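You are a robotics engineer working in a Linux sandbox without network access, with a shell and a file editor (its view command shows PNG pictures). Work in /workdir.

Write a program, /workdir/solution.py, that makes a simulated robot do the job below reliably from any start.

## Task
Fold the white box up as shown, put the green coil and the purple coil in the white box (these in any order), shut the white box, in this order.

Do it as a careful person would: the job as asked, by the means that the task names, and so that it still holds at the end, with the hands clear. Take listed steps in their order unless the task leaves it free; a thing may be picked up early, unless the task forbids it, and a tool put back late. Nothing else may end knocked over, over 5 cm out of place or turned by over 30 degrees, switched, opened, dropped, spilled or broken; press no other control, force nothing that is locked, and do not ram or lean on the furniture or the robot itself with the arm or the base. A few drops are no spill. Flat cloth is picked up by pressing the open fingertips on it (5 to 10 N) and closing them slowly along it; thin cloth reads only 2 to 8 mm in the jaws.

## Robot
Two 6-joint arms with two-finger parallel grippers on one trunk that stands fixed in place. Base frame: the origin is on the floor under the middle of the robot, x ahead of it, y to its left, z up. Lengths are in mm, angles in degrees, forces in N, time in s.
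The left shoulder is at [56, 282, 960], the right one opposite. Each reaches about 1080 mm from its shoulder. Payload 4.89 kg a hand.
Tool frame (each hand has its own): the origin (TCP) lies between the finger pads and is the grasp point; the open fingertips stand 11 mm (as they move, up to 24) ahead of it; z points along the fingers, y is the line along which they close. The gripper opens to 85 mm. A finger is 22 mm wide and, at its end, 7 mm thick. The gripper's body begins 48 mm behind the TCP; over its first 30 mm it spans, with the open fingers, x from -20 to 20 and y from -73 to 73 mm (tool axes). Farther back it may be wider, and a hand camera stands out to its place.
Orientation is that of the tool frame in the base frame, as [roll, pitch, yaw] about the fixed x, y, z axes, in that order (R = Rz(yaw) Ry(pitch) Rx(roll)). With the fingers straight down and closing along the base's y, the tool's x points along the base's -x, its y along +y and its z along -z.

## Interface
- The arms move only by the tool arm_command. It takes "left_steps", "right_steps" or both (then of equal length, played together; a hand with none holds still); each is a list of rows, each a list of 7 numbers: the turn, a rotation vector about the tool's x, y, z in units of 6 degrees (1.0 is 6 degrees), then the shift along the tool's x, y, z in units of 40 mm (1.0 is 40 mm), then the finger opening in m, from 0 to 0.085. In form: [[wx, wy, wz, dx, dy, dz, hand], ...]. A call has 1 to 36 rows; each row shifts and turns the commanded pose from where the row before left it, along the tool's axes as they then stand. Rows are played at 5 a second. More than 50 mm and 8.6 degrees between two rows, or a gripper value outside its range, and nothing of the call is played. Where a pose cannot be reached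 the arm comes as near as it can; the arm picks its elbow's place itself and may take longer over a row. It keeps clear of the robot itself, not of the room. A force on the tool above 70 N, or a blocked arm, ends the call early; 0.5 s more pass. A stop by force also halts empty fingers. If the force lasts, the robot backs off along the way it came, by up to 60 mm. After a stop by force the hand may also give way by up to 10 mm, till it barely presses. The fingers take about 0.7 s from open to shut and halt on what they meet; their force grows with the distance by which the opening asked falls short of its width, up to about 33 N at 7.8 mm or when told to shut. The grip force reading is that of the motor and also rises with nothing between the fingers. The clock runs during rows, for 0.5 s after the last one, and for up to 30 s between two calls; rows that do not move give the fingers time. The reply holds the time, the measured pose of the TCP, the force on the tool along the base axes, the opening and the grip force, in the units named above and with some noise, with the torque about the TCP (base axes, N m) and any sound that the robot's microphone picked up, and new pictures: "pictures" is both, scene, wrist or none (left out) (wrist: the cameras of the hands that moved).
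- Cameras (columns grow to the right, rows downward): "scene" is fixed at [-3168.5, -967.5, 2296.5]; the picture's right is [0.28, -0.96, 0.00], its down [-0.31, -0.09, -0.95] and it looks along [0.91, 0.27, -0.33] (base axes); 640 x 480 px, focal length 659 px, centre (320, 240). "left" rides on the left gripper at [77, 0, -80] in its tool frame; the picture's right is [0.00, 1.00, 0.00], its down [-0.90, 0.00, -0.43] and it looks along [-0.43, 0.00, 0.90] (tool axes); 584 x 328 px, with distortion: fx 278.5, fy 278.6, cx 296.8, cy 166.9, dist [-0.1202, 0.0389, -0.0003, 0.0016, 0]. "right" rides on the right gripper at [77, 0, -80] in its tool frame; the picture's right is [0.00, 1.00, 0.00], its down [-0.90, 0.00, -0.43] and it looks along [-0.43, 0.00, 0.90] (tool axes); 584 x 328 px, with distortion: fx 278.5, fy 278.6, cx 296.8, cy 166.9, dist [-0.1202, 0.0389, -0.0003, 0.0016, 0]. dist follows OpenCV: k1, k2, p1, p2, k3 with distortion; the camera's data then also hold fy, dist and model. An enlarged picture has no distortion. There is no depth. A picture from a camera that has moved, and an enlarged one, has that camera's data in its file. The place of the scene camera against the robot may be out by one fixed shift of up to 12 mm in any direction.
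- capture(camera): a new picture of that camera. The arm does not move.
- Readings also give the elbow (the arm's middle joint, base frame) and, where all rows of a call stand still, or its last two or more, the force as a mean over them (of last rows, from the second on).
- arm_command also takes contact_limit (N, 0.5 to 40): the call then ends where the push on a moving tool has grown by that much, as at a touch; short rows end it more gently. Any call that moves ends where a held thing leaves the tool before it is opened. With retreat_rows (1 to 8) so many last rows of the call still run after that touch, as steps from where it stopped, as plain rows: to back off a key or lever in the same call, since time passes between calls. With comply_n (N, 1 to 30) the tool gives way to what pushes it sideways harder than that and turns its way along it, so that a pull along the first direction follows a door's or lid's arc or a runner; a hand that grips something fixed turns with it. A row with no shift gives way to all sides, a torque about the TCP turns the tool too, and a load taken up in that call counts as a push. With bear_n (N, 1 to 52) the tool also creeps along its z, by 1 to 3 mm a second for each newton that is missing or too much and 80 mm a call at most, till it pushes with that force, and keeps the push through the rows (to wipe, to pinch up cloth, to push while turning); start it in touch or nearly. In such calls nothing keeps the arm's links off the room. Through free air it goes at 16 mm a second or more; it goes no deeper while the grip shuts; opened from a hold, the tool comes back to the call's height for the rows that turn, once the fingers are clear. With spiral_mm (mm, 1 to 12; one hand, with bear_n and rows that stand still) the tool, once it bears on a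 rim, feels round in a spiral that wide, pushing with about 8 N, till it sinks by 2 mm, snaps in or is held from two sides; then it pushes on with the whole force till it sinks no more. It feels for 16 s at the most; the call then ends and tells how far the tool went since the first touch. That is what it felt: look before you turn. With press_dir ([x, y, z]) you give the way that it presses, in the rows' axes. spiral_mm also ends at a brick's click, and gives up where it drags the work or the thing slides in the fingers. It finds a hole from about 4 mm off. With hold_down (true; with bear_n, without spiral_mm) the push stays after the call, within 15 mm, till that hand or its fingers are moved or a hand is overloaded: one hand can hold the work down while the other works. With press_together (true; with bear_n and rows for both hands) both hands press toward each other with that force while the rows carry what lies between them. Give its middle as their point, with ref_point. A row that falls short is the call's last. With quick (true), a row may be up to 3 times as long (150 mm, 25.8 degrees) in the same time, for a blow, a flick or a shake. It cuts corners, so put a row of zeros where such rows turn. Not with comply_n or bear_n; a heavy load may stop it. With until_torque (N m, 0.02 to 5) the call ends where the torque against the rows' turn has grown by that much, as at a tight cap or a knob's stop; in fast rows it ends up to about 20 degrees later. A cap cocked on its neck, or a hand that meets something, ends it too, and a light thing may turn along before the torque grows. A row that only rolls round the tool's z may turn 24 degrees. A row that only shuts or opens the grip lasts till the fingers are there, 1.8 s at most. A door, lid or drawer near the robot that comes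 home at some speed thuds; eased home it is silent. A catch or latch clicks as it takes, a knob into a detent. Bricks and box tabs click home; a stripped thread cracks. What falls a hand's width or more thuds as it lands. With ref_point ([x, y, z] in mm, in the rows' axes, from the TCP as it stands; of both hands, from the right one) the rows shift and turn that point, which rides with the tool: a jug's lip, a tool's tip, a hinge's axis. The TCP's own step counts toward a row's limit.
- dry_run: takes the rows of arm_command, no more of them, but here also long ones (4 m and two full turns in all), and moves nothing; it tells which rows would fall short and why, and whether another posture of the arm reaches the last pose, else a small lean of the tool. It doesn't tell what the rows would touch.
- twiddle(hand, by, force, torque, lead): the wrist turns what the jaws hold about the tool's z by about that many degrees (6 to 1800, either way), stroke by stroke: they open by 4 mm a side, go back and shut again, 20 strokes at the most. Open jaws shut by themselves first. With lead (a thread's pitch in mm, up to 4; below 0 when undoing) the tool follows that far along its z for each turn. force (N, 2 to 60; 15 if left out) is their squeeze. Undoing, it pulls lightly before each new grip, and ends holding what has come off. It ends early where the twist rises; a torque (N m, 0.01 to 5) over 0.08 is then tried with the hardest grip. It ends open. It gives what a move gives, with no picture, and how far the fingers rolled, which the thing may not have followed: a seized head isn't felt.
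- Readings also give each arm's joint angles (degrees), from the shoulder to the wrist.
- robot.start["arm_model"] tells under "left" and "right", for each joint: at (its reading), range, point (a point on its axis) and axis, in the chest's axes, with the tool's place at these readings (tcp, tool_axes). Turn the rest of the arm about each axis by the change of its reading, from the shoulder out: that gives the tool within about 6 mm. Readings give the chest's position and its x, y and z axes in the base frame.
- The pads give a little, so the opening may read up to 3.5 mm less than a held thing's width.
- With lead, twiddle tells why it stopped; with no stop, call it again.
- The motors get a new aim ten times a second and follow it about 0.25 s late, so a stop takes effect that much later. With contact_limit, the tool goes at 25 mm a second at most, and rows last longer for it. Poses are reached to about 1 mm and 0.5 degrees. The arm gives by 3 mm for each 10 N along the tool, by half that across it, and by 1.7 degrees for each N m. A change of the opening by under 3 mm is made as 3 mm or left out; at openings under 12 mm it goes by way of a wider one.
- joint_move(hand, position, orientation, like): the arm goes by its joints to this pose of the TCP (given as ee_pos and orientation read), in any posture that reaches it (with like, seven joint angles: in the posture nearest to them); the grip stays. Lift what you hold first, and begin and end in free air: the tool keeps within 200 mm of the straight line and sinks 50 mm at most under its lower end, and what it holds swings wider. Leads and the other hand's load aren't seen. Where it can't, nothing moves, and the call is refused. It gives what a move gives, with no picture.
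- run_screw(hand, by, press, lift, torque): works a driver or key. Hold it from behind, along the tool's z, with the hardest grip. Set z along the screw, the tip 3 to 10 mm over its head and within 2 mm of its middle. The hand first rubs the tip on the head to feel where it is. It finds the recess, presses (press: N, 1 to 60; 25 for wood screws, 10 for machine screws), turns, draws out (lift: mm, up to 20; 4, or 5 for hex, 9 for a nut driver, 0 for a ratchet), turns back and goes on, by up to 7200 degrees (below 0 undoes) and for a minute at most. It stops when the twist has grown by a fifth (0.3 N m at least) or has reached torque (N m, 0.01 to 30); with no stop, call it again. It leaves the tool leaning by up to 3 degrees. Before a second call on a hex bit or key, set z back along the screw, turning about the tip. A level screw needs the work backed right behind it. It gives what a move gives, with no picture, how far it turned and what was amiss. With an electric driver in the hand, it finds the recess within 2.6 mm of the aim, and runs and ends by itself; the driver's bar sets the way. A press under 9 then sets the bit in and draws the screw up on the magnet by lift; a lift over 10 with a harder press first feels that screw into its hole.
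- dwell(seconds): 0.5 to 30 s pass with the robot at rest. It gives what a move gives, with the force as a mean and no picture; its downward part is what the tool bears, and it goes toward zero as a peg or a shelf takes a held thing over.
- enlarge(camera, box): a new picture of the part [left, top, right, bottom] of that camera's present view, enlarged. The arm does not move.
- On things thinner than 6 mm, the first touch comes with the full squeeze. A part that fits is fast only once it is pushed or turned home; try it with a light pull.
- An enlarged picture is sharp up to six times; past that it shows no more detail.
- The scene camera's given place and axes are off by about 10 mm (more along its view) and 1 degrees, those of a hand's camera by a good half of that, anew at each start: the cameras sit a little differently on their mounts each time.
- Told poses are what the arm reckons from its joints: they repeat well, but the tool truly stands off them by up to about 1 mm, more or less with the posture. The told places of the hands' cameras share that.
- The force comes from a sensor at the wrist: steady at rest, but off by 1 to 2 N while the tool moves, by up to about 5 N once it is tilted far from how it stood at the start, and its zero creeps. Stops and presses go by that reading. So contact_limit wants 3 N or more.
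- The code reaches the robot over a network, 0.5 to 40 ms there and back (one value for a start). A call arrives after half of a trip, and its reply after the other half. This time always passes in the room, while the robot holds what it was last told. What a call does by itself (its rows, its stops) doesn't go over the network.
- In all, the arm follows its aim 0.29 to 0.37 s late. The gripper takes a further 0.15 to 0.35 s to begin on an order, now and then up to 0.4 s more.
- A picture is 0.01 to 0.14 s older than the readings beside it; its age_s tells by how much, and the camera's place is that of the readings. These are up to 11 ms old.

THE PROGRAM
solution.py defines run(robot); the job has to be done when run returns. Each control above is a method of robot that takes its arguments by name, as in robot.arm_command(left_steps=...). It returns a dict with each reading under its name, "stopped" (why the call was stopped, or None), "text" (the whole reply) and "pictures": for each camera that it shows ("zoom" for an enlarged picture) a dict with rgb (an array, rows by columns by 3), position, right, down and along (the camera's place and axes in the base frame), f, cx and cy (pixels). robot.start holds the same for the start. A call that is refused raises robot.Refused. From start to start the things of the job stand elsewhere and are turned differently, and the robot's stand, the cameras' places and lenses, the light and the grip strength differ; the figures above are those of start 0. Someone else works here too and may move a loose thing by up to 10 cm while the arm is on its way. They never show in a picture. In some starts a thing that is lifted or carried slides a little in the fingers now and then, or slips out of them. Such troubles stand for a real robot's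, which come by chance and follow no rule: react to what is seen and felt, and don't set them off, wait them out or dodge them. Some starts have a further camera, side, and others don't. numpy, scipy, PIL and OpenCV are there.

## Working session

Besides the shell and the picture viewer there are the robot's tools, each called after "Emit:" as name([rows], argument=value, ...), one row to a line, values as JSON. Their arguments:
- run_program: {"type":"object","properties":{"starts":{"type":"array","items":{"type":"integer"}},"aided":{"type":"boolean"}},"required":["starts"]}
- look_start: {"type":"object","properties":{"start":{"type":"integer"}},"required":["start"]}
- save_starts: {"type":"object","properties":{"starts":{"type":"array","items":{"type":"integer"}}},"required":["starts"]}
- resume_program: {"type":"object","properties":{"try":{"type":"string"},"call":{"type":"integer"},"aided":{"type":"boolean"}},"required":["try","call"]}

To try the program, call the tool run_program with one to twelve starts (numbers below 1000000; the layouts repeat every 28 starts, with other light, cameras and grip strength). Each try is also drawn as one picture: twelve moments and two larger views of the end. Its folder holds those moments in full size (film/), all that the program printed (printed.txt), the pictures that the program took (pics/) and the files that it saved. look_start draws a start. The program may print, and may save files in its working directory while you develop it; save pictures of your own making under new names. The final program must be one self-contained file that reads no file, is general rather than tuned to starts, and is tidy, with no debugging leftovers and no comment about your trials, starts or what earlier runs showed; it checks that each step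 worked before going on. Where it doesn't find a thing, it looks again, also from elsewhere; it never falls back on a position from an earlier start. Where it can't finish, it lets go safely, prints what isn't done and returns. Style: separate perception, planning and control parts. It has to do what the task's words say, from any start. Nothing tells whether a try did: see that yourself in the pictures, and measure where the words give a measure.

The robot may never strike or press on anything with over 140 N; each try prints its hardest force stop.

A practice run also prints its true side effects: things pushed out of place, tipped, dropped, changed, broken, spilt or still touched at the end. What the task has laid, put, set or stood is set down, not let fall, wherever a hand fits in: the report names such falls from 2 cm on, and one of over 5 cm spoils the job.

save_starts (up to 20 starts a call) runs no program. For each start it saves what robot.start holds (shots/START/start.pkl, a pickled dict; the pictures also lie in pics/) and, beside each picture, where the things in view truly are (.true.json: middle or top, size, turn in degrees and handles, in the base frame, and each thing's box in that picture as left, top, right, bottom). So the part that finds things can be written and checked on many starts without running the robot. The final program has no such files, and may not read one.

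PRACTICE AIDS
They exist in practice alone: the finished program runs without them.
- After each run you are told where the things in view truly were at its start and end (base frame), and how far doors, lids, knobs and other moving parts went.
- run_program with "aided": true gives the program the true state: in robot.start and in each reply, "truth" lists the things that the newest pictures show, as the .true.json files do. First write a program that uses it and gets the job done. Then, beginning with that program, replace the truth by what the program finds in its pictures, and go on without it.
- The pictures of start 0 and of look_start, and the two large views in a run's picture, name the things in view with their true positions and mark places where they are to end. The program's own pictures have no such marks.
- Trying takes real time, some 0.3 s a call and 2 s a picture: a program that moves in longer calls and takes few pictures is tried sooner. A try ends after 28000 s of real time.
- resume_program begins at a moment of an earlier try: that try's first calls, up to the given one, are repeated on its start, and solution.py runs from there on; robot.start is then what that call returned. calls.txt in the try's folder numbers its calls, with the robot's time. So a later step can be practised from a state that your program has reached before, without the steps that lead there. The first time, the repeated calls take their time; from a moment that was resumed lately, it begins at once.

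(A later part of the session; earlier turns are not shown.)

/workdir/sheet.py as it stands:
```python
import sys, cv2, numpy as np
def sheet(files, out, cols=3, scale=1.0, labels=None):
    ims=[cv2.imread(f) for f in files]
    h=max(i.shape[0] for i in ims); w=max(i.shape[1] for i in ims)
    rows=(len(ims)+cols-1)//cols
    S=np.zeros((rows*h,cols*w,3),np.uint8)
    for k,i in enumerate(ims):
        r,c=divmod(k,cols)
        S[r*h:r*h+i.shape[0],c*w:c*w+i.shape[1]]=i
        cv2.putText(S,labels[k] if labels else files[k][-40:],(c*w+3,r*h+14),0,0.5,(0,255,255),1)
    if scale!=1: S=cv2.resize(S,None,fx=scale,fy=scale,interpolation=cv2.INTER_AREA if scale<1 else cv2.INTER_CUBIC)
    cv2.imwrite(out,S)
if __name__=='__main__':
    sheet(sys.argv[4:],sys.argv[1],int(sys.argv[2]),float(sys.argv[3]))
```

View /workdir/pics/a.png

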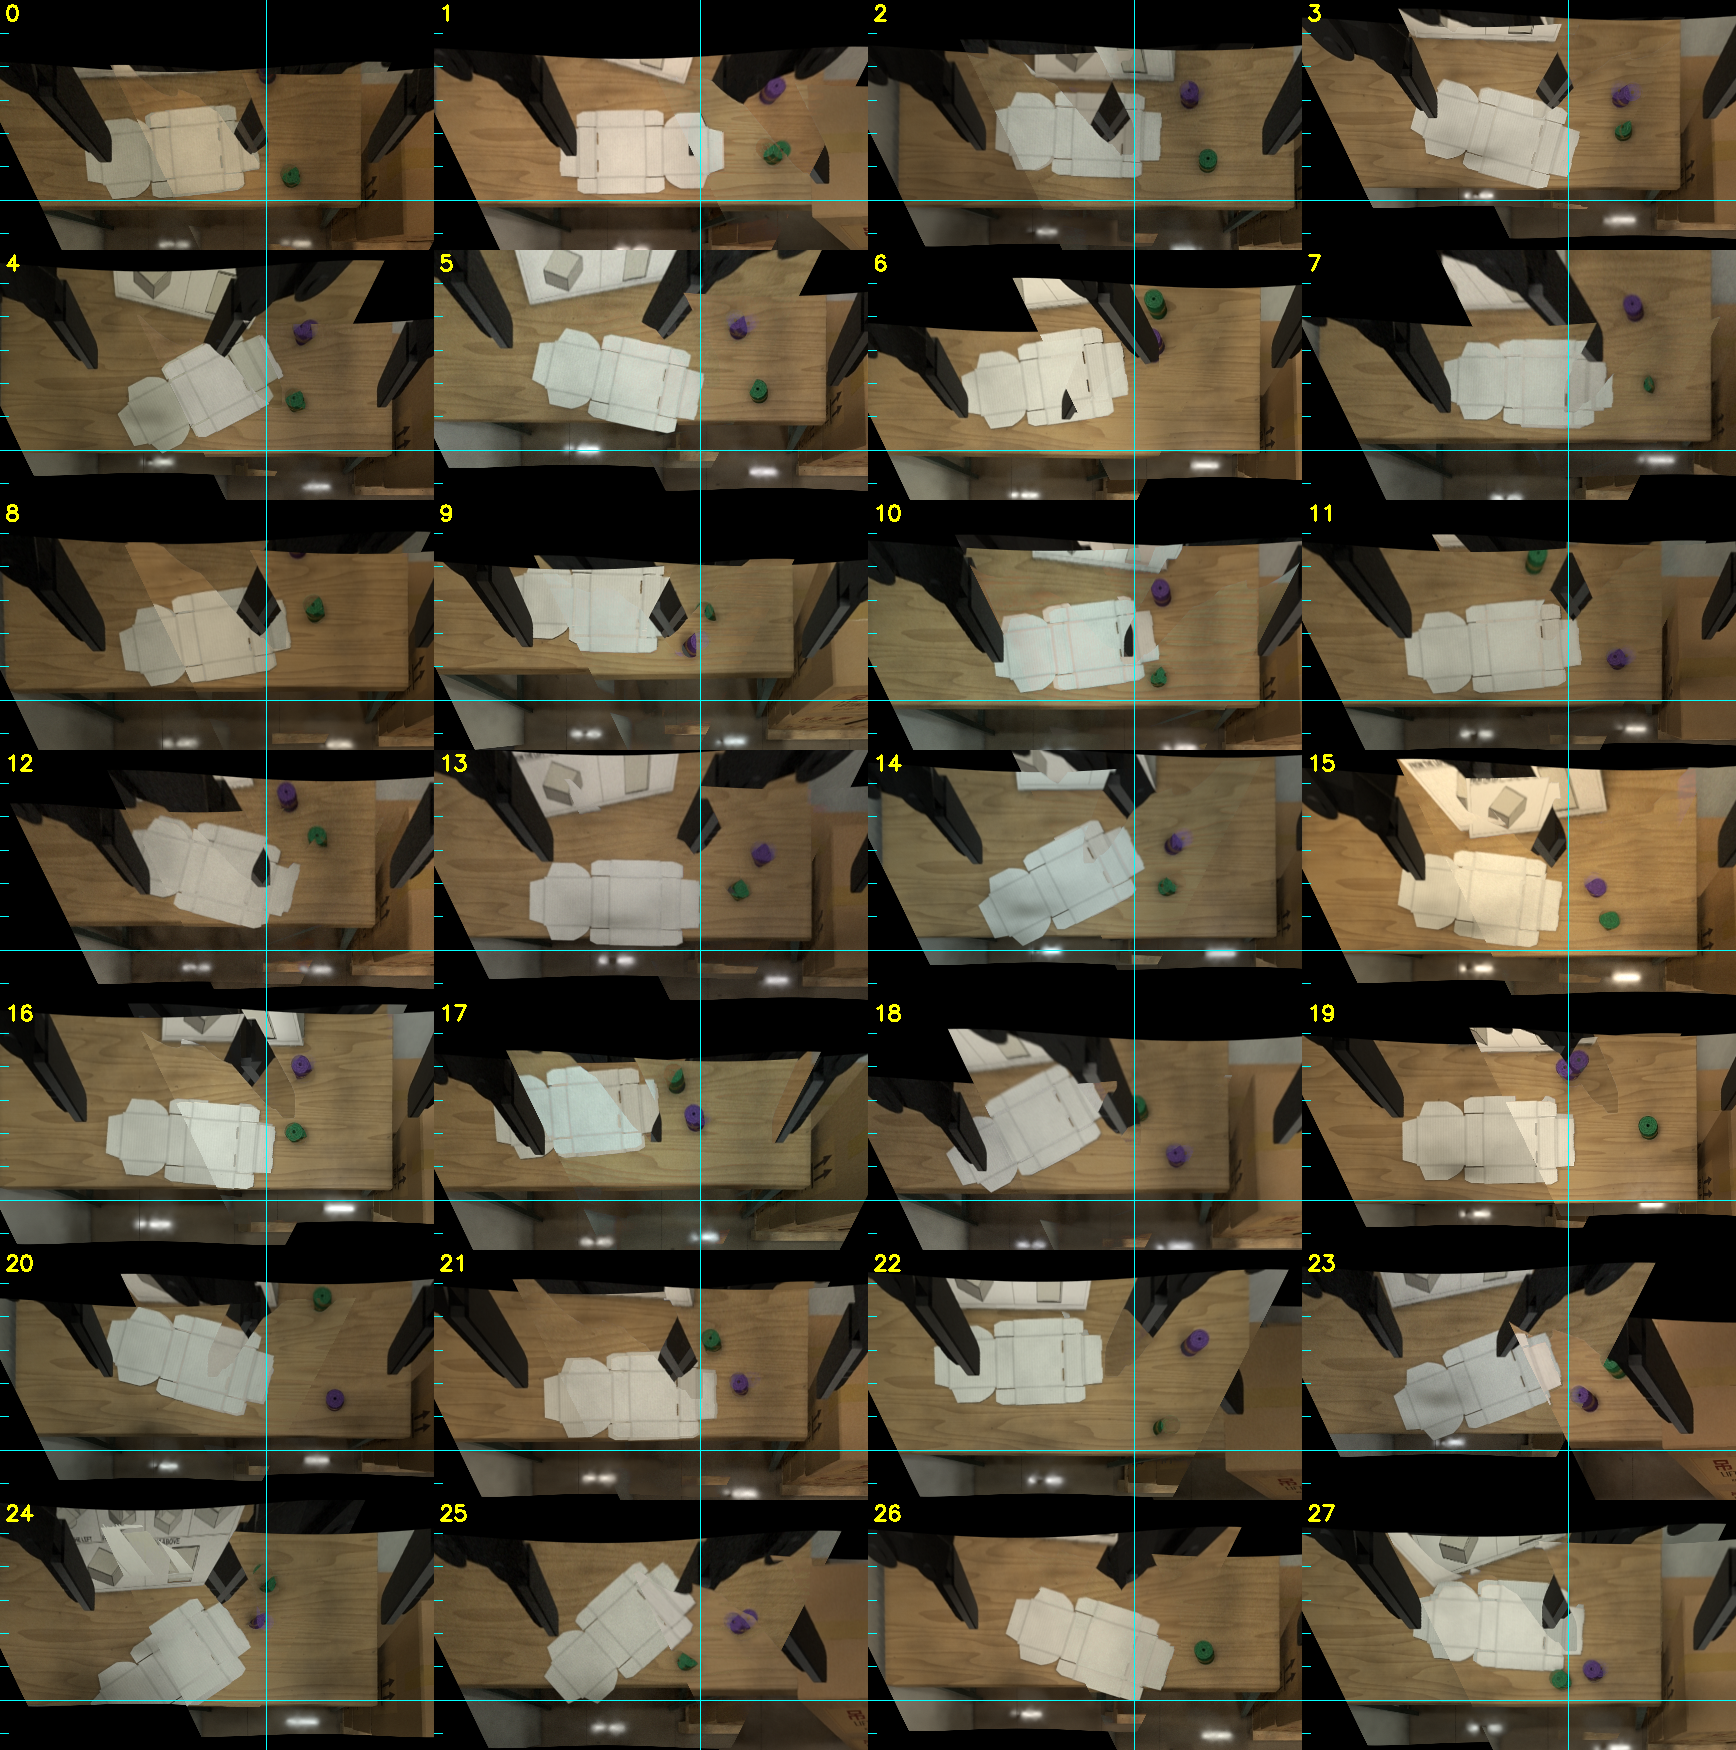

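```bash
cd /workdir; cat > dev/lib.py <<'E'
import numpy as np, cv2, json
from scipy.spatial.transform import Rotation as Rot
A=lambda *a: np.array(a,float)
def unit(v): v=np.asarray(v,float); return v/np.linalg.norm(v)
def rot(axis,deg): return Rot.from_rotvec(unit(axis)*np.radians(deg)).as_matrix()
X,Y,Z=np.eye(3)
DOWN=np.diag([-1.,1,-1])
def frame(z,y):
    z=unit(z); y=unit(np.asarray(y,float)-np.dot(y,z)*z); return np.column_stack([np.cross(y,z),y,z])
LOG=open('log.txt','w')
def log(*a):
    print(*a,file=LOG); LOG.flush()
def f1(v): return np.round(np.asarray(v,float),1).tolist()
class Bot:
    def __init__(s,robot):
        s.robot=robot; s.r=robot.start; s.g={h:min(.085,max(0,s.r[h+'_opening']/1000)) for h in('left','right')}
        s.cmd={h:s.pose(h) for h in s.g}; s.th={}; s.take(s.r); s.n=0
    def take(s,r):
        for t in r.get('truth') or []: s.th[t['name']]=t
    def pose(s,h): return np.array(s.r[h+'_ee_pos'],float),Rot.from_euler('xyz',s.r[h+'_orientation'],degrees=True).as_matrix()
    def force(s,h): return np.array(s.r[h+'_wrist_force'])
    def go(s,left=None,right=None,step=30,turn=6,hold=0,tag='',**kw):
        """left/right: list of (p,R,g) waypoints, same length"""
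        W={h:w for h,w in(('left',left),('right',right)) if w is not None}
        W={h:([w] if isinstance(w,tuple) else w) for h,w in W.items()}
        rows={h:[] for h in W}; cur={h:s.cmd[h] for h in W}
        for k in range(len(next(iter(W.values())))):
            n=1
            for h in W:
                p,R,g=W[h][k]; p0,R0=cur[h]
                n=max(n,np.linalg.norm(p-p0)/step,np.degrees(Rot.from_matrix(R0.T@R).magnitude())/turn)
            n=int(np.ceil(n-1e-6))
            for h in W:
                p,R1,g=W[h][k]; p0,R=cur[h]; rv=Rot.from_matrix(R.T@R1).as_rotvec()/n
                if g is not None: s.g[h]=g/1000
                for i in range(n):
                    rows[h].append([float(x) for x in list(np.degrees(rv)/6)+list(R.T@(p-p0)/n/40)+[s.g[h]]]); R=R@Rot.from_rotvec(rv).as_matrix()
                cur[h]=(np.array(p,float),R1)
        for h in W: rows[h]+=[[0.]*6+[s.g[h]]]*hold
        N=len(rows[h])
        for i in range(0,N,36):
            k=dict(kw)
            if i+36<N: k.pop('pictures',None)
            s.r=s.robot.arm_command(**{h+'_steps':rows[h][i:i+36] for h in W},**k); s.take(s.r)
            if s.r['stopped']: break
        for h in W: s.cmd[h]=s.pose(h) if (s.r['stopped'] or 'bear_n' in kw or 'comply_n' in kw) else cur[h]
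        s.show(tag,W)
        return s.r['stopped']
    def show(s,tag,W):
        extra=[l for l in s.r['text'].split('\n') if l.split(':')[0] not in s.r and not l.startswith(('head','left joints allow','right joints allow','truth'))]
        log(tag,'t=%.0f'%s.r['time'],*['%s p%s e%s F%s o%.1f'%(h[0].upper(),f1(s.pose(h)[0]),f1(s.pose(h)[0]-s.cmd[h][0]),f1(s.force(h)),s.r[h+'_opening']) for h in W],s.r['stopped'] or '',*[e[:200] for e in extra])
    def look(s,cam='scene',tag=''):
        r=s.robot.capture(camera=cam); s.take(r)
        b=s.th.get('white box',{})
        log('  LOOK',tag,b.get('centre'),b.get('yaw'),b.get('tilt'),{''.join(w[0] for w in t['name'].split()[2:]) +('' if 'lid' not in t['name'] else '*'):t['now'] for t in r.get('truth') or [] if abs(t.get('now',0))>0.5})
        return r
    def box(s):
        t=s.th['white box']; c=np.array(t['centre'],float); c[2]=740
        num=den=0
        ref={'lid flap':(0,291.5),'lid':(0,199.2)}
        a=np.radians(t['yaw'])
        return c,rot(Z,t['yaw'])
E
cat > dev/e.py <<'E'
def run(robot):
    b=Bot(robot); c,B=b.box(); P=lambda u,v,w: c+B@A(u,v,w)
    b.go(left=(P(0,30,100),DOWN,0),tag='over')
    b.go(left=(P(0,30,40),DOWN,0),tag='near')
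    b.go(left=(P(0,30,10),DOWN,0),tag='touch',contact_limit=5,step=3)
    for i in range(3): b.go(left=(b.cmd['left'][0],DOWN,0),hold=1,tag='still')
    for i in range(3): b.go(left=(b.cmd['left'][0]-Z,DOWN,0),hold=2,tag='down1')
    b.go(left=(b.cmd['left'][0]+A(-30,0,0),DOWN,0),hold=2,tag='drag',step=5)
    b.look()
    b.go(left=(b.cmd['left'][0]+A(-30,0,0),DOWN,0),hold=2,tag='drag',step=5)
    b.look()
    b.go(left=(b.cmd['left'][0]+A(-30,-30,0),DOWN,0),hold=2,tag='drag',step=5)
    b.look()
    b.go(left=(b.cmd['left'][0],rot(Z,-10)@DOWN,0),hold=2,tag='twist',turn=2)
    b.look()
    b.go(left=(b.cmd['left'][0],DOWN,0),hold=2,tag='twist',turn=2)
    b.look()
    b.go(left=(b.cmd['left'][0]+A(0,0,50),DOWN,0),hold=2,tag='up')
    b.look()
E
cat > mk.sh <<'E'
#!/bin/bash
cat dev/lib.py ${1:-dev/e.py} > solution.py; python3 -m py_compile solution.py
E
chmod +x mk.sh; ./mk.sh
cat > last.sh <<'E'
#!/bin/bash
d=$(ls -d runs/* | sort -V | tail -1); echo $d; cat $(find $d -name log.txt)
E
chmod +x last.sh
```

```text
(no output)
```

Emit:
run_program(starts=[2], aided=true)

```text
start 2: the program ran to its end; ended at 27 s after 21 calls; force stops 0; side effects: none; picture: runs/004_start2/film.png
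truly, at the start (base frame, mm): white box middle [804.0, 107.0, 741.0], turned -2.0 degrees; coil middle [717.0, -217.0, 752.0], turned 16.0 degrees; white box inside top [804.0, 109.0, 743.0], turned -2.0 degrees; coil middle [910.0, -164.0, 752.0], turned 82.0 degrees; white box left lid wing middle [720.0, 312.0, 741.0], turned to 0.0 degrees (shut 90.0, open 0.0); white box left back ear middle [706.0, 212.0, 741.0], turned to 0.0 degrees (shut 90.0, open 0.0); white box left side middle [702.0, 111.0, 741.0], turned to -0.0 degrees (shut 90.0, open 0.0); white box lid middle [812.0, 306.0, 741.0], turned to 0.0 degrees (shut 90.0, open 0.0); white box back wall middle [808.0, 209.0, 741.0], turned to -0.0 degrees (shut 90.0, open 0.0); white box lid flap middle [815.0, 398.0, 741.0], turned to 0.0 degrees (shut 90.0, open 0.0); white box left front ear middle [699.0, 8.0, 741.0], turned to -0.0 degrees (shut 90.0, open 0.0); white box right lid wing middle [903.0, 306.0, 741.0], turned to 0.0 degrees (shut 90.0, open 0.0); white box right back ear middle [910.0, 205.0, 741.0], turned to 0.0 degrees (shut 90.0, open 0.0); white box inner wall middle [798.0, -53.0, 741.0], turned to 0.0 degrees (shut 90.0, open 0.0); white box wall top middle [799.0, -24.0, 741.0], turned to -0.0 degrees (shut 90.0, open 0.0)
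truly, at the end (base frame, mm): white box middle [731.0, 82.0, 742.0], turned -4.0 degrees; coil middle [717.0, -217.0, 752.0], turned 16.0 degrees; white box inside top [731.0, 84.0, 743.0], turned -4.0 degrees; coil middle [910.0, -164.0, 752.0], turned 82.0 degrees; white box back wall middle [738.0, 184.0, 742.0], turned to 0.0 degrees (shut 90.0, open 0.0); white box left side middle [629.0, 90.0, 742.0], turned to 0.0 degrees (shut 90.0, open 0.0); white box left back ear middle [637.0, 191.0, 742.0], turned to 0.0 degrees (shut 90.0, open 0.0); white box right side middle [833.0, 75.0, 742.0], turned to 0.0 degrees (shut 90.0, open 0.0); white box front wall middle [723.0, -20.0, 742.0], turned to 0.0 degrees (shut 90.0, open 0.0); white box right back ear middle [840.0, 176.0, 742.0], turned to 0.0 degrees (shut 90.0, open 0.0); white box left front ear middle [622.0, -13.0, 742.0], turned to 0.0 degrees (shut 90.0, open 0.0); white box wall top middle [721.0, -49.0, 742.0], turned to -0.0 degrees (shut 90.0, open 0.0); white box right front ear middle [825.0, -28.0, 742.0], turned to 0.0 degrees (shut 90.0, open 0.0); white box lid middle [745.0, 281.0, 742.0], turned to -0.0 degrees (shut 90.0, open 0.0); white box inner wall middle [719.0, -77.0, 742.0], turned to -0.0 degrees (shut 90.0, open 0.0); white box left lid wing middle [654.0, 291.0, 742.0], turned to 0.0 degrees (shut 90.0, open 0.0)
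truly, parts that move: white box left lid wing turns from 90 (shut) to 0 (open) degrees: 0 at the start, 0 to 0 on the way, 0 at the end; white box left back ear turns from 90 (shut) to 0 (open) degrees: 0 at the start, 0 to 0 on the way, 0 at the end; white box left side turns from 90 (shut) to 0 (open) degrees: -0 at the start, -0 to -0 on the way, 0 at the end; white box lid turns from 90 (shut) to 0 (open) degrees: 0 at the start, 0 to 0 on the way, -0 at the end; white box back wall turns from 90 (shut) to 0 (open) degrees: -0 at the start, -0 to -0 on the way, 0 at the end; white box lid flap turns from 90 (shut) to 0 (open) degrees: 0 at the start, 0 to 0 on the way, 0 at the end; white box left front ear turns from 90 (shut) to 0 (open) degrees: -0 at the start, -0 to -0 on the way, 0 at the end; white box right lid wing turns from 90 (shut) to 0 (open) degrees: 0 at the start, 0 to 0 on the way, 0 at the end
```

```bash
cd /workdir; ./last.sh
```

```text
runs/004_start2
over t=3 L p[804.0, 137.2, 839.6] e[-1.0, 0.2, -0.4] F[0.1, 0.0, -0.1] o0.0 
near t=4 L p[804.9, 137.3, 779.7] e[-0.1, 0.3, -0.3] F[0.2, 0.1, 0.2] o0.0 
touch t=6 L p[805.0, 137.7, 768.1] e[0.0, 0.0, 0.0] F[0.2, 0.5, 1.3] o0.0 stopped in row 7 (left hand): the force on the tool changed by as much as was asked; the commanded pose now lies on the row's line, as far along as the tool got
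still t=7 L p[805.0, 137.7, 768.1] e[0.0, 0.0, 0.0] F[0.3, 0.6, 0.8] o0.0 
still t=8 L p[805.0, 137.7, 768.1] e[0.0, 0.0, 0.0] F[0.1, 0.4, 0.5] o0.0 
still t=9 L p[805.0, 137.7, 768.1] e[0.0, 0.0, 0.0] F[0.2, 0.3, 0.7] o0.0 
down1 t=10 L p[805.0, 137.7, 768.0] e[0.0, 0.0, 0.9] F[0.1, 0.5, 2.8] o0.0 
down1 t=12 L p[805.0, 137.7, 768.0] e[0.0, 0.0, 1.9] F[-0.4, 0.5, 4.9] o0.0 
down1 t=13 L p[805.0, 137.7, 768.0] e[0.0, 0.0, 2.9] F[-1.2, 0.9, 6.8] o0.0 
drag t=15 L p[775.6, 138.0, 767.9] e[0.6, 0.3, 2.8] F[2.4, 1.1, 5.4] o0.0 
  LOOK  [780.0, 107.0, 741.0] -3.0 0 {}
drag t=18 L p[745.6, 138.1, 767.9] e[0.6, 0.4, 2.8] F[2.0, -0.2, 6.0] o0.0 
  LOOK  [755.0, 106.0, 741.0] -4.0 0 {}
drag t=21 L p[715.6, 108.6, 767.7] e[0.6, 0.9, 2.6] F[1.8, 1.7, 6.3] o0.0 
  LOOK  [731.0, 82.0, 741.0] -4.0 0 {}
twist t=23 L p[715.2, 108.0, 767.9] e[0.2, 0.3, 2.8] F[2.0, -0.1, 5.9] o0.0 
  LOOK  [731.0, 82.0, 741.0] -4.0 0 {}
twist t=25 L p[715.3, 108.0, 767.9] e[0.3, 0.3, 2.8] F[-0.7, 1.0, 6.9] o0.0 
  LOOK  [731.0, 82.0, 741.0] -4.0 0 {}
up t=27 L p[714.9, 107.9, 814.5] e[-0.1, 0.2, -0.6] F[0.0, 0.2, -0.3] o0.0 
  LOOK  [731.0, 82.0, 742.0] -4.0 0 {}
```

```bash
cd /workdir; cat > dev/e.py <<'E'
def run(robot):
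    b=Bot(robot); c,B=A(731,82,740),rot(Z,-4.1); P=lambda u,v,w: c+B@A(u,v,w)
    U,V=B[:,0],B[:,1]
    RL=rot(U,-30)@B@DOWN
    tip=lambda p,R,t=(0,0,25): p-R@A(*t)
    b.go(left=(tip(P(20,50,30),RL),RL,0),tag='over')
    b.go(left=(tip(P(20,50,0),RL),RL,0),tag='touch',contact_limit=5,step=5)
    b.go(left=(b.cmd['left'][0]-8*Z,RL,0),hold=2,tag='press')
    RR=frame(-Z,U)
    log(f1(RR[:,0]))
    RR=rot(U,0)@frame(-Z,-U)
    b.go(right=[(tip(P(-142,-20,150),RR),RR,0),(tip(P(-142,-20,12),RR),RR,0)],tag='over')
    b.go(right=(tip(P(-142,-20,-5),RR),RR,0),tag='touch',contact_limit=4,step=2)
    p=b.cmd['right'][0]+0.5*Z
    b.go(right=(p,RR,0),hold=2,tag='rest')
    b.go(right=(p+15*U,RR,0),tag='edge',contact_limit=4,step=2)
    b.go(right=(b.cmd['right'][0],RR,0),hold=2,tag='rest')
    p=b.cmd['right'][0]
    L=51.5
    for a in (0,5,10,20,30,45):
        t=np.radians(a)
        b.go(right=(p+U*(2+L*(1-np.cos(t)))+Z*L*np.sin(t),RR,0),hold=2,step=3,tag='a%d'%a)
        b.look()
    h=15
    for a,u in ((60,-76.5-h/np.tan(np.radians(60))),):pass
    b.go(right=(p+U*(-5)+Z*50,RR,0),hold=2,step=10,tag='release')
    b.look()
    b.go(right=(p+U*(-5)+Z*3,RR,0),hold=2,step=10,tag='down')
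    b.look()
    robot.capture(camera='right')
E
./mk.sh
```

```text
(no output)
```

Emit:
resume_program(try="004_start2", call=21, aided=true)

```text
start 2: the program ran to its end; ended at 58 s after 25 calls; force stops 0; side effects: strap box is still touched; picture: runs/005_start2/film.png
truly, at the start (base frame, mm): white box middle [804.0, 107.0, 741.0], turned -2.0 degrees; coil middle [717.0, -217.0, 752.0], turned 16.0 degrees; white box inside top [804.0, 109.0, 743.0], turned -2.0 degrees; coil middle [910.0, -164.0, 752.0], turned 82.0 degrees; white box left lid wing middle [720.0, 312.0, 741.0], turned to 0.0 degrees (shut 90.0, open 0.0); white box left back ear middle [706.0, 212.0, 741.0], turned to 0.0 degrees (shut 90.0, open 0.0); white box left side middle [702.0, 111.0, 741.0], turned to -0.0 degrees (shut 90.0, open 0.0); white box lid middle [812.0, 306.0, 741.0], turned to 0.0 degrees (shut 90.0, open 0.0); white box back wall middle [808.0, 209.0, 741.0], turned to -0.0 degrees (shut 90.0, open 0.0); white box lid flap middle [815.0, 398.0, 741.0], turned to 0.0 degrees (shut 90.0, open 0.0); white box left front ear middle [699.0, 8.0, 741.0], turned to -0.0 degrees (shut 90.0, open 0.0); white box right lid wing middle [903.0, 306.0, 741.0], turned to 0.0 degrees (shut 90.0, open 0.0); white box right back ear middle [910.0, 205.0, 741.0], turned to 0.0 degrees (shut 90.0, open 0.0); white box inner wall middle [798.0, -53.0, 741.0], turned to 0.0 degrees (shut 90.0, open 0.0); white box wall top middle [799.0, -24.0, 741.0], turned to -0.0 degrees (shut 90.0, open 0.0)
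truly, at the end (base frame, mm): white box middle [735.0, 83.0, 741.0], turned -3.0 degrees; white box inside top [735.0, 84.0, 743.0], turned -3.0 degrees; coil middle [910.0, -164.0, 752.0], turned 82.0 degrees; white box left side middle [633.0, 89.0, 742.0], turned to 0.0 degrees (shut 90.0, open 0.0); white box back wall middle [741.0, 185.0, 741.0], turned to -0.0 degrees (shut 90.0, open 0.0); white box left front ear middle [627.0, -13.0, 742.0], turned to 0.0 degrees (shut 90.0, open 0.0); white box right back ear middle [843.0, 178.0, 742.0], turned to 0.0 degrees (shut 90.0, open 0.0); white box right side middle [837.0, 77.0, 742.0], turned to 0.0 degrees (shut 90.0, open 0.0); white box left back ear middle [639.0, 191.0, 742.0], turned to 0.0 degrees (shut 90.0, open 0.0); white box lid middle [747.0, 282.0, 741.0], turned to 0.0 degrees (shut 90.0, open 0.0); white box right lid wing middle [838.0, 279.0, 742.0], turned to 0.0 degrees (shut 90.0, open 0.0); white box front wall middle [728.0, -19.0, 742.0], turned to 0.0 degrees (shut 90.0, open 0.0); white box left lid wing middle [656.0, 290.0, 742.0], turned to 0.0 degrees (shut 90.0, open 0.0); white box wall top middle [727.0, -48.0, 742.0], turned to -0.0 degrees (shut 90.0, open 0.0); white box right front ear middle [830.0, -26.0, 742.0], turned to 0.0 degrees (shut 90.0, open 0.0); white box inner wall middle [725.0, -77.0, 742.0], turned to -0.0 degrees (shut 90.0, open 0.0)
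truly, parts that move: white box left lid wing turns from 90 (shut) to 0 (open) degrees: 0 at the start, 0 to 0 on the way, 0 at the end; white box left back ear turns from 90 (shut) to 0 (open) degrees: 0 at the start, 0 to 0 on the way, 0 at the end; white box left side turns from 90 (shut) to 0 (open) degrees: -0 at the start, -0 to -0 on the way, 0 at the end; white box lid turns from 90 (shut) to 0 (open) degrees: 0 at the start, 0 to 0 on the way, 0 at the end; white box back wall turns from 90 (shut) to 0 (open) degrees: -0 at the start, -0 to -0 on the way, -0 at the end; white box lid flap turns from 90 (shut) to 0 (open) degrees: 0 at the start, 0 to 0 on the way, 0 at the end; white box left front ear turns from 90 (shut) to 0 (open) degrees: -0 at the start, -0 to -0 on the way, 0 at the end; white box right lid wing turns from 90 (shut) to 0 (open) degrees: 0 at the start, 0 to 0 on the way, 0 at the end
```

```bash
cd /workdir; ./last.sh
```

```text
runs/005_start2
over t=28 L p[755.7, 143.6, 792.1] e[0.3, 0.7, 0.4] F[0.4, -0.1, -1.6] o0.0 
touch t=30 L p[755.5, 143.4, 766.5] e[0.0, 0.0, 0.0] F[1.0, -0.6, 0.4] o0.0 stopped in row 6 (left hand): the force on the tool changed by as much as was asked; the commanded pose now lies on the row's line, as far along as the tool got
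press t=32 L p[755.7, 143.6, 765.4] e[0.2, 0.2, 6.9] F[-3.3, 0.1, 14.4] o0.0 
[0.1, 1.0, -0.0]
over t=36 R p[587.6, 72.6, 777.3] e[-0.3, 0.4, 0.3] F[0.1, -0.7, 0.0] o0.0 
touch t=39 R p[587.5, 72.2, 764.2] e[0.0, 0.0, 0.0] F[0.4, -0.4, 0.6] o0.0 stopped in row 9 (right hand): the force on the tool changed by as much as was asked; the commanded pose now lies on the row's line, as far along as the tool got
rest t=40 R p[587.4, 72.2, 764.2] e[-0.1, 0.0, -0.5] F[-0.4, -0.5, 0.1] o0.0 
edge t=42 R p[598.3, 71.0, 764.0] e[0.0, 0.0, 0.0] F[-0.1, -0.2, 0.1] o0.0 stopped in row 8 (right hand): the force on the tool changed by as much as was asked; the commanded pose now lies on the row's line, as far along as the tool got
rest t=44 R p[598.2, 71.9, 764.1] e[-0.1, 0.9, 0.1] F[-0.1, -0.8, -0.4] o0.0 
a0 t=45 R p[600.1, 71.8, 764.2] e[-0.2, 0.9, 0.2] F[-0.3, -0.6, -0.1] o0.0 
  LOOK  [735.0, 83.0, 742.0] -3.0 0 {}
a5 t=46 R p[600.2, 71.4, 768.6] e[-0.3, 0.6, 0.1] F[0.1, -0.2, -0.4] o0.0 
  LOOK  [735.0, 83.0, 742.0] -3.0 0 {}
a10 t=48 R p[600.8, 71.4, 773.5] e[-0.3, 0.6, 0.6] F[0.6, -0.3, -0.5] o0.0 
  LOOK  [735.0, 83.0, 742.0] -3.0 0 {}
a20 t=50 R p[602.9, 71.2, 781.6] e[-0.5, 0.6, -0.0] F[0.0, -0.7, -0.7] o0.0 
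  LOOK  [735.0, 83.0, 742.0] -3.0 0 {}
a30 t=52 R p[606.7, 70.7, 789.5] e[-0.5, 0.3, -0.2] F[-0.3, -0.4, -0.7] o0.0 
  LOOK  [735.0, 83.0, 742.0] -3.0 0 {}
a45 t=54 R p[615.0, 69.9, 800.3] e[-0.3, 0.1, -0.1] F[-0.3, -0.2, -0.5] o0.0 
  LOOK  [735.0, 83.0, 742.0] -3.0 0 {}
release t=55 R p[593.0, 72.3, 814.0] e[-0.3, 0.9, 0.0] F[0.1, -0.1, -0.2] o0.0 
  LOOK  [735.0, 83.0, 741.0] -3.0 0 {}
down t=58 R p[592.6, 71.9, 766.7] e[-0.7, 0.5, -0.3] F[-0.1, -0.3, 0.7] o0.0 
  LOOK  [735.0, 83.0, 741.0] -3.0 0 {}
```

```bash
cd /workdir; sed -i "s/for h in W\],s.r\['stopped'\] or '',/for h in W],*['| oF%s'%f1(s.force(h)) for h in s.g if h not in W],(s.r['stopped'] or '')[:70],/" dev/lib.py
cat > dev/e.py <<'E'
def run(robot):
    b=Bot(robot); c,B=A(735,83,740),rot(Z,-3.3); P=lambda u,v,w: c+B@A(u,v,w)
    U,V=B[:,0],B[:,1]
    p,RR=b.cmd['right']
    b.go(right=(p-2.3*Z,RR,0),hold=2,tag='rest')
    b.go(right=(b.cmd['right'][0]+5*U,RR,0),hold=2,tag='in',step=2)
    for i in range(10):
        b.go(right=(b.cmd['right'][0]+U,RR,0),hold=2,tag='in')
        if -b.force('right')@U>5: break
    b.look()
    for i in range(2): b.go(right=(b.cmd['right'][0],RR,0),hold=4,tag='wait')
    p=b.cmd['right'][0]
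    L=51.5
    for a in (2,5,10,20,30,45):
        t=np.radians(a)
        b.go(right=(p+U*(L*(1-np.cos(t)))+Z*L*np.sin(t),RR,0),hold=2,step=3,tag='a%d'%a)
        b.look()
    b.go(right=(p+U*(-5)+Z*50,RR,0),hold=2,step=10,tag='release')
    b.look()
    robot.capture(camera='right')
E
./mk.sh; cat runs/005_start2/calls.txt | tail -2
```

```text
45 57.6 s capture
46 57.6 s capture
```

Emit:
resume_program(try="005_start2", call=46, aided=true)

```text
start 2: the program ran to its end; ended at 89 s after 30 calls; force stops 0; side effects: strap box is still touched; picture: runs/006_start2/film.png
truly, at the start (base frame, mm): white box middle [804.0, 107.0, 741.0], turned -2.0 degrees; coil middle [717.0, -217.0, 752.0], turned 16.0 degrees; white box inside top [804.0, 109.0, 743.0], turned -2.0 degrees; coil middle [910.0, -164.0, 752.0], turned 82.0 degrees; white box left lid wing middle [720.0, 312.0, 741.0], turned to 0.0 degrees (shut 90.0, open 0.0); white box left back ear middle [706.0, 212.0, 741.0], turned to 0.0 degrees (shut 90.0, open 0.0); white box left side middle [702.0, 111.0, 741.0], turned to -0.0 degrees (shut 90.0, open 0.0); white box lid middle [812.0, 306.0, 741.0], turned to 0.0 degrees (shut 90.0, open 0.0); white box back wall middle [808.0, 209.0, 741.0], turned to -0.0 degrees (shut 90.0, open 0.0); white box lid flap middle [815.0, 398.0, 741.0], turned to 0.0 degrees (shut 90.0, open 0.0); white box left front ear middle [699.0, 8.0, 741.0], turned to -0.0 degrees (shut 90.0, open 0.0); white box right lid wing middle [903.0, 306.0, 741.0], turned to 0.0 degrees (shut 90.0, open 0.0); white box right back ear middle [910.0, 205.0, 741.0], turned to 0.0 degrees (shut 90.0, open 0.0); white box inner wall middle [798.0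, -53.0, 741.0], turned to 0.0 degrees (shut 90.0, open 0.0); white box wall top middle [799.0, -24.0, 741.0], turned to -0.0 degrees (shut 90.0, open 0.0)
truly, at the end (base frame, mm): white box middle [740.0, 83.0, 742.0], turned -3.0 degrees; white box inside top [740.0, 85.0, 743.0], turned -3.0 degrees; coil middle [910.0, -164.0, 752.0], turned 82.0 degrees; white box back wall middle [745.0, 185.0, 741.0], turned to -0.0 degrees (shut 90.0, open 0.0); white box left side middle [638.0, 88.0, 741.0], turned to -0.0 degrees (shut 90.0, open 0.0); white box right back ear middle [847.0, 180.0, 742.0], turned to 0.0 degrees (shut 90.0, open 0.0); white box right side middle [842.0, 78.0, 742.0], turned to 0.0 degrees (shut 90.0, open 0.0); white box left front ear middle [633.0, -14.0, 742.0], turned to 0.0 degrees (shut 90.0, open 0.0); white box left back ear middle [644.0, 190.0, 742.0], turned to 0.0 degrees (shut 90.0, open 0.0); white box lid middle [750.0, 282.0, 741.0], turned to 0.0 degrees (shut 90.0, open 0.0); white box right lid wing middle [842.0, 281.0, 742.0], turned to 0.0 degrees (shut 90.0, open 0.0); white box front wall middle [735.0, -19.0, 742.0], turned to 0.0 degrees (shut 90.0, open 0.0); white box left lid wing middle [659.0, 290.0, 742.0], turned to 0.0 degrees (shut 90.0, open 0.0); white box right front ear middle [837.0, -24.0, 742.0], turned to 0.0 degrees (shut 90.0, open 0.0); white box wall top middle [734.0, -48.0, 742.0], turned to -0.0 degrees (shut 90.0, open 0.0); white box inner wall middle [732.0, -76.0, 742.0], turned to -0.0 degrees (shut 90.0, open 0.0)
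truly, parts that move: white box left lid wing turns from 90 (shut) to 0 (open) degrees: 0 at the start, 0 to 0 on the way, 0 at the end; white box left back ear turns from 90 (shut) to 0 (open) degrees: 0 at the start, 0 to 0 on the way, 0 at the end; white box left side turns from 90 (shut) to 0 (open) degrees: -0 at the start, -0 to -0 on the way, -0 at the end; white box lid turns from 90 (shut) to 0 (open) degrees: 0 at the start, 0 to 0 on the way, 0 at the end; white box back wall turns from 90 (shut) to 0 (open) degrees: -0 at the start, -0 to -0 on the way, -0 at the end; white box lid flap turns from 90 (shut) to 0 (open) degrees: 0 at the start, 0 to 0 on the way, 0 at the end; white box left front ear turns from 90 (shut) to 0 (open) degrees: -0 at the start, -0 to -0 on the way, 0 at the end; white box right lid wing turns from 90 (shut) to 0 (open) degrees: 0 at the start, 0 to 0 on the way, 0 at the end
```

```bash
cd /workdir; ./last.sh
```

```text
runs/006_start2
rest t=59 R p[592.6, 71.9, 764.8] e[0.1, 0.0, 0.5] F[0.1, -0.5, 0.3] o0.0 | oF[0.7, 0.4, -0.9] 
in t=61 R p[597.6, 71.1, 764.8] e[0.1, -0.5, 0.5] F[-0.1, -0.3, 0.0] o0.0 | oF[0.5, 0.4, -0.8] 
in t=62 R p[598.8, 72.0, 764.7] e[0.3, 0.4, 0.4] F[0.0, 0.1, -0.6] o0.0 | oF[0.4, 0.3, -1.0] 
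in t=63 R p[600.0, 71.7, 764.5] e[0.5, 0.2, 0.2] F[-0.2, -0.2, -0.2] o0.0 | oF[0.6, 0.3, -1.1] 
in t=64 R p[600.9, 71.7, 764.8] e[0.4, 0.3, 0.5] F[-0.5, -0.4, 0.1] o0.0 | oF[0.5, 0.4, -1.2] 
in t=66 R p[601.7, 71.5, 765.7] e[0.2, 0.1, 1.4] F[-1.2, 0.5, 2.1] o0.0 | oF[0.8, 0.2, -1.2] 
in t=67 R p[602.3, 71.6, 765.7] e[-0.2, 0.3, 1.4] F[-1.7, 0.0, 2.6] o0.0 | oF[0.6, 0.4, -1.1] 
in t=68 R p[603.6, 71.6, 765.9] e[0.1, 0.3, 1.6] F[-1.8, 0.2, 2.7] o0.0 | oF[0.7, 0.2, -1.0] 
in t=70 R p[604.2, 71.2, 766.1] e[-0.3, -0.0, 1.8] F[-1.6, -0.4, 2.6] o0.0 | oF[0.6, 0.4, -1.2] 
in t=71 R p[605.2, 71.1, 766.0] e[-0.3, -0.1, 1.7] F[-1.6, 0.0, 2.8] o0.0 | oF[0.7, 0.4, -1.2] 
in t=72 R p[606.4, 71.2, 765.8] e[-0.1, 0.1, 1.5] F[-2.3, -0.2, 4.5] o0.0 | oF[0.7, 0.5, -1.2] 
in t=74 R p[606.7, 71.2, 766.1] e[-0.8, 0.2, 1.8] F[-1.6, 0.0, 3.2] o0.0 | oF[0.6, 0.4, -1.0] 
  LOOK  [740.0, 83.0, 742.0] -3.0 0 {}
wait t=75 R p[606.7, 71.2, 766.2] e[-0.8, 0.2, 1.9] F[-1.9, 0.2, 3.2] o0.0 | oF[0.7, 0.4, -1.2] 
wait t=77 R p[606.8, 71.2, 766.1] e[-0.7, 0.2, 1.8] F[-1.5, 0.3, 3.5] o0.0 | oF[0.5, 0.4, -1.2] 
a2 t=78 R p[607.6, 70.8, 766.7] e[0.1, -0.2, 0.6] F[-1.0, -0.3, 1.6] o0.0 | oF[0.7, 0.4, -1.1] 
  LOOK  [740.0, 83.0, 742.0] -3.0 0 {}
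a5 t=80 R p[608.1, 70.8, 769.0] e[0.4, -0.2, 0.2] F[0.3, 0.3, -0.6] o0.0 | oF[0.6, 0.5, -0.9] 
  LOOK  [740.0, 83.0, 742.0] -3.0 0 {}
a10 t=81 R p[609.2, 70.7, 773.2] e[0.9, -0.3, -0.0] F[0.0, -0.8, -0.2] o0.0 | oF[0.6, 0.4, -0.8] 
  LOOK  [740.0, 83.0, 742.0] -3.0 0 {}
a20 t=83 R p[611.0, 70.6, 782.2] e[0.4, -0.3, 0.3] F[0.5, 0.0, -0.5] o0.0 | oF[0.7, 0.4, -0.9] 
  LOOK  [740.0, 83.0, 742.0] -3.0 0 {}
a30 t=85 R p[614.9, 69.7, 790.0] e[0.5, -0.9, -0.1] F[-0.1, 0.2, -0.6] o0.0 | oF[0.6, 0.5, -1.0] 
  LOOK  [740.0, 83.0, 742.0] -3.0 0 {}
a45 t=87 R p[622.9, 69.7, 800.9] e[0.4, -0.5, 0.2] F[-0.2, 0.2, -0.5] o0.0 | oF[0.9, 0.5, -0.9] 
  LOOK  [740.0, 83.0, 742.0] -3.0 0 {}
release t=89 R p[602.8, 71.7, 814.4] e[0.3, 0.4, 0.1] F[0.3, -0.2, -0.1] o0.0 | oF[0.7, 0.4, -1.0] 
  LOOK  [740.0, 83.0, 742.0] -3.0 0 {}
```

```bash
cd /workdir; cat > dev/e.py <<'E'
def run(robot):
    b=Bot(robot)
    RL=DOWN
    b.go(left=(A(650,120,900),RL,0))
    RR=frame(A(0,.8,-.6),-X)   # camera above?
    log(f1(RR[:,0]))
    RR=frame(A(0,.9,-.45),X)
    log(f1(RR[:,0]))
    if RR[2,0]<0: RR=RR@rot(Z,180)
    b.go(right=(A(650,-40,890),RR,85),tag='r')
    def shot():
        r=robot.capture(camera='right'); c=r['pictures']['right']
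        d=b.pose('left')[0]-c['position']; u=c['cx']+c['f']*(d@c['right'])/(d@c['along']); v=c['cy']+c['f']*(d@c['down'])/(d@c['along'])
        log(u,v,np.linalg.norm(d))
        robot.enlarge(camera='right',box=[int(u-80),max(0,int(v-45)),int(u+80),max(0,int(v-45))+90])
    shot()
    b.go(left=(A(650,120,900),rot(Z,-90)@RL,0),tag='l'); shot()
    b.go(left=(A(650,120,900),rot(Z,-90)@RL,40),tag='l',hold=4); shot()
    b.go(left=(A(650,120,900),rot(Z,-90)@RL,85),tag='l',hold=4); shot()
E
./mk.sh
```

```text
(no output)
```

Emit:
run_program(starts=[15])

```text
start 15: the program ran to its end; ended at 15 s after 13 calls; force stops 0; side effects: none; picture: runs/007_start15/film.png
truly, at the start (base frame, mm): white box middle [754.0, 201.0, 741.0], turned -7.0 degrees; coil middle [686.0, -129.0, 752.0], turned 74.0 degrees; white box inside top [755.0, 202.0, 743.0], turned -7.0 degrees; coil middle [785.0, -89.0, 752.0], turned 15.0 degrees; white box left back ear middle [666.0, 314.0, 741.0], turned to 0.0 degrees (shut 90.0, open 0.0); white box left side middle [653.0, 213.0, 741.0], turned to -0.0 degrees (shut 90.0, open 0.0); white box back wall middle [767.0, 302.0, 741.0], turned to -0.0 degrees (shut 90.0, open 0.0); white box left lid wing middle [689.0, 413.0, 741.0], turned to 0.0 degrees (shut 90.0, open 0.0); white box left front ear middle [640.0, 112.0, 741.0], turned to -0.0 degrees (shut 90.0, open 0.0); white box lid middle [779.0, 398.0, 741.0], turned to 0.0 degrees (shut 90.0, open 0.0); white box front wall middle [742.0, 99.0, 741.0], turned to -0.0 degrees (shut 90.0, open 0.0); white box wall top middle [738.0, 70.0, 741.0], turned to -0.0 degrees (shut 90.0, open 0.0); white box right back ear middle [868.0, 289.0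, 741.0], turned to 0.0 degrees (shut 90.0, open 0.0); white box right side middle [856.0, 188.0, 741.0], turned to -0.0 degrees (shut 90.0, open 0.0); white box inner wall middle [734.0, 42.0, 741.0], turned to 0.0 degrees (shut 90.0, open 0.0); white box lid flap middle [791.0, 490.0, 741.0], turned to 0.0 degrees (shut 90.0, open 0.0)
truly, at the end (base frame, mm): white box middle [754.0, 201.0, 741.0], turned -7.0 degrees; coil middle [686.0, -129.0, 752.0], turned 74.0 degrees; white box inside top [755.0, 202.0, 743.0], turned -7.0 degrees; coil middle [785.0, -89.0, 752.0], turned 15.0 degrees; white box left front ear middle [640.0, 112.0, 741.0], turned to -0.0 degrees (shut 90.0, open 0.0); white box left side middle [653.0, 213.0, 741.0], turned to -0.0 degrees (shut 90.0, open 0.0); white box front wall middle [742.0, 99.0, 741.0], turned to -0.0 degrees (shut 90.0, open 0.0); white box wall top middle [738.0, 70.0, 741.0], turned to -0.0 degrees (shut 90.0, open 0.0); white box inner wall middle [734.0, 42.0, 741.0], turned to 0.0 degrees (shut 90.0, open 0.0); white box left back ear middle [666.0, 314.0, 741.0], turned to 0.0 degrees (shut 90.0, open 0.0); white box right front ear middle [843.0, 86.0, 741.0], turned to -0.0 degrees (shut 90.0, open 0.0); white box back wall middle [767.0, 302.0, 741.0], turned to -0.0 degrees (shut 90.0, open 0.0); white box right side middle [856.0, 188.0, 741.0], turned to -0.0 degrees (shut 90.0, open 0.0); white box right back ear middle [868.0, 289.0, 741.0], turned to 0.0 degrees (shut 90.0, open 0.0); white box left lid wing middle [689.0, 413.0, 741.0], turned to 0.0 degrees (shut 90.0, open 0.0); white box lid middle [779.0, 398.0, 741.0], turned to 0.0 degrees (shut 90.0, open 0.0)
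truly, parts that move: white box left back ear turns from 90 (shut) to 0 (open) degrees: 0 at the start, 0 to 0 on the way, 0 at the end; white box left side turns from 90 (shut) to 0 (open) degrees: -0 at the start, -0 to -0 on the way, -0 at the end; white box back wall turns from 90 (shut) to 0 (open) degrees: -0 at the start, -0 to -0 on the way, -0 at the end; white box left lid wing turns from 90 (shut) to 0 (open) degrees: 0 at the start, 0 to 0 on the way, 0 at the end; white box left front ear turns from 90 (shut) to 0 (open) degrees: -0 at the start, -0 to -0 on the way, -0 at the end; white box lid turns from 90 (shut) to 0 (open) degrees: 0 at the start, 0 to 0 on the way, 0 at the end; white box front wall turns from 90 (shut) to 0 (open) degrees: -0 at the start, -0 to -0 on the way, -0 at the end; white box wall top turns from 90 (shut) to 0 (open) degrees: -0 at the start, -0 to -0 on the way, -0 at the end
```

```bash
cd /workdir; ./last.sh; d=$(ls -d runs/* | tail -1); python3 sheet.py pics/a.png 2 1.3 $d/pics/*zoom.png $(ls $d/pics/*right.png | tail -1)  $d/film/11*
```

```text
runs/007_start15
 t=2 L p[650.2, 120.2, 899.6] e[0.2, 0.2, -0.4] F[-0.8, 0.5, 0.4] o0.0 | oF[-0.4, 0.0, -0.2] 
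[0.0, -0.6, -0.8]
[-0.0, 0.4, 0.9]
r t=6 R p[650.2, -39.4, 889.6] e[0.2, 0.6, -0.4] F[0.9, 0.4, 0.6] o85.2 | oF[-0.1, 0.7, 0.0] 
295.36409035440073 29.599818487925234 218.53054706379154
l t=10 L p[650.0, 120.5, 899.7] e[0.0, 0.5, -0.3] F[0.5, 0.5, 0.0] o0.0 | oF[0.7, 0.3, 0.2] 
295.10053738594803 29.83465741639438 218.71097366158835
l t=13 L p[650.0, 120.5, 899.7] e[0.0, 0.5, -0.3] F[0.4, 0.3, 0.1] o40.0 | oF[0.7, 0.3, 0.4] 
295.0725796293745 29.83465741639438 218.71097366158835
l t=15 L p[650.0, 120.5, 899.7] e[0.0, 0.5, -0.3] F[0.2, 0.2, -0.1] o85.2 | oF[0.5, 0.5, 0.3] 
295.0725796293745 29.83465741639438 218.71097366158835
```

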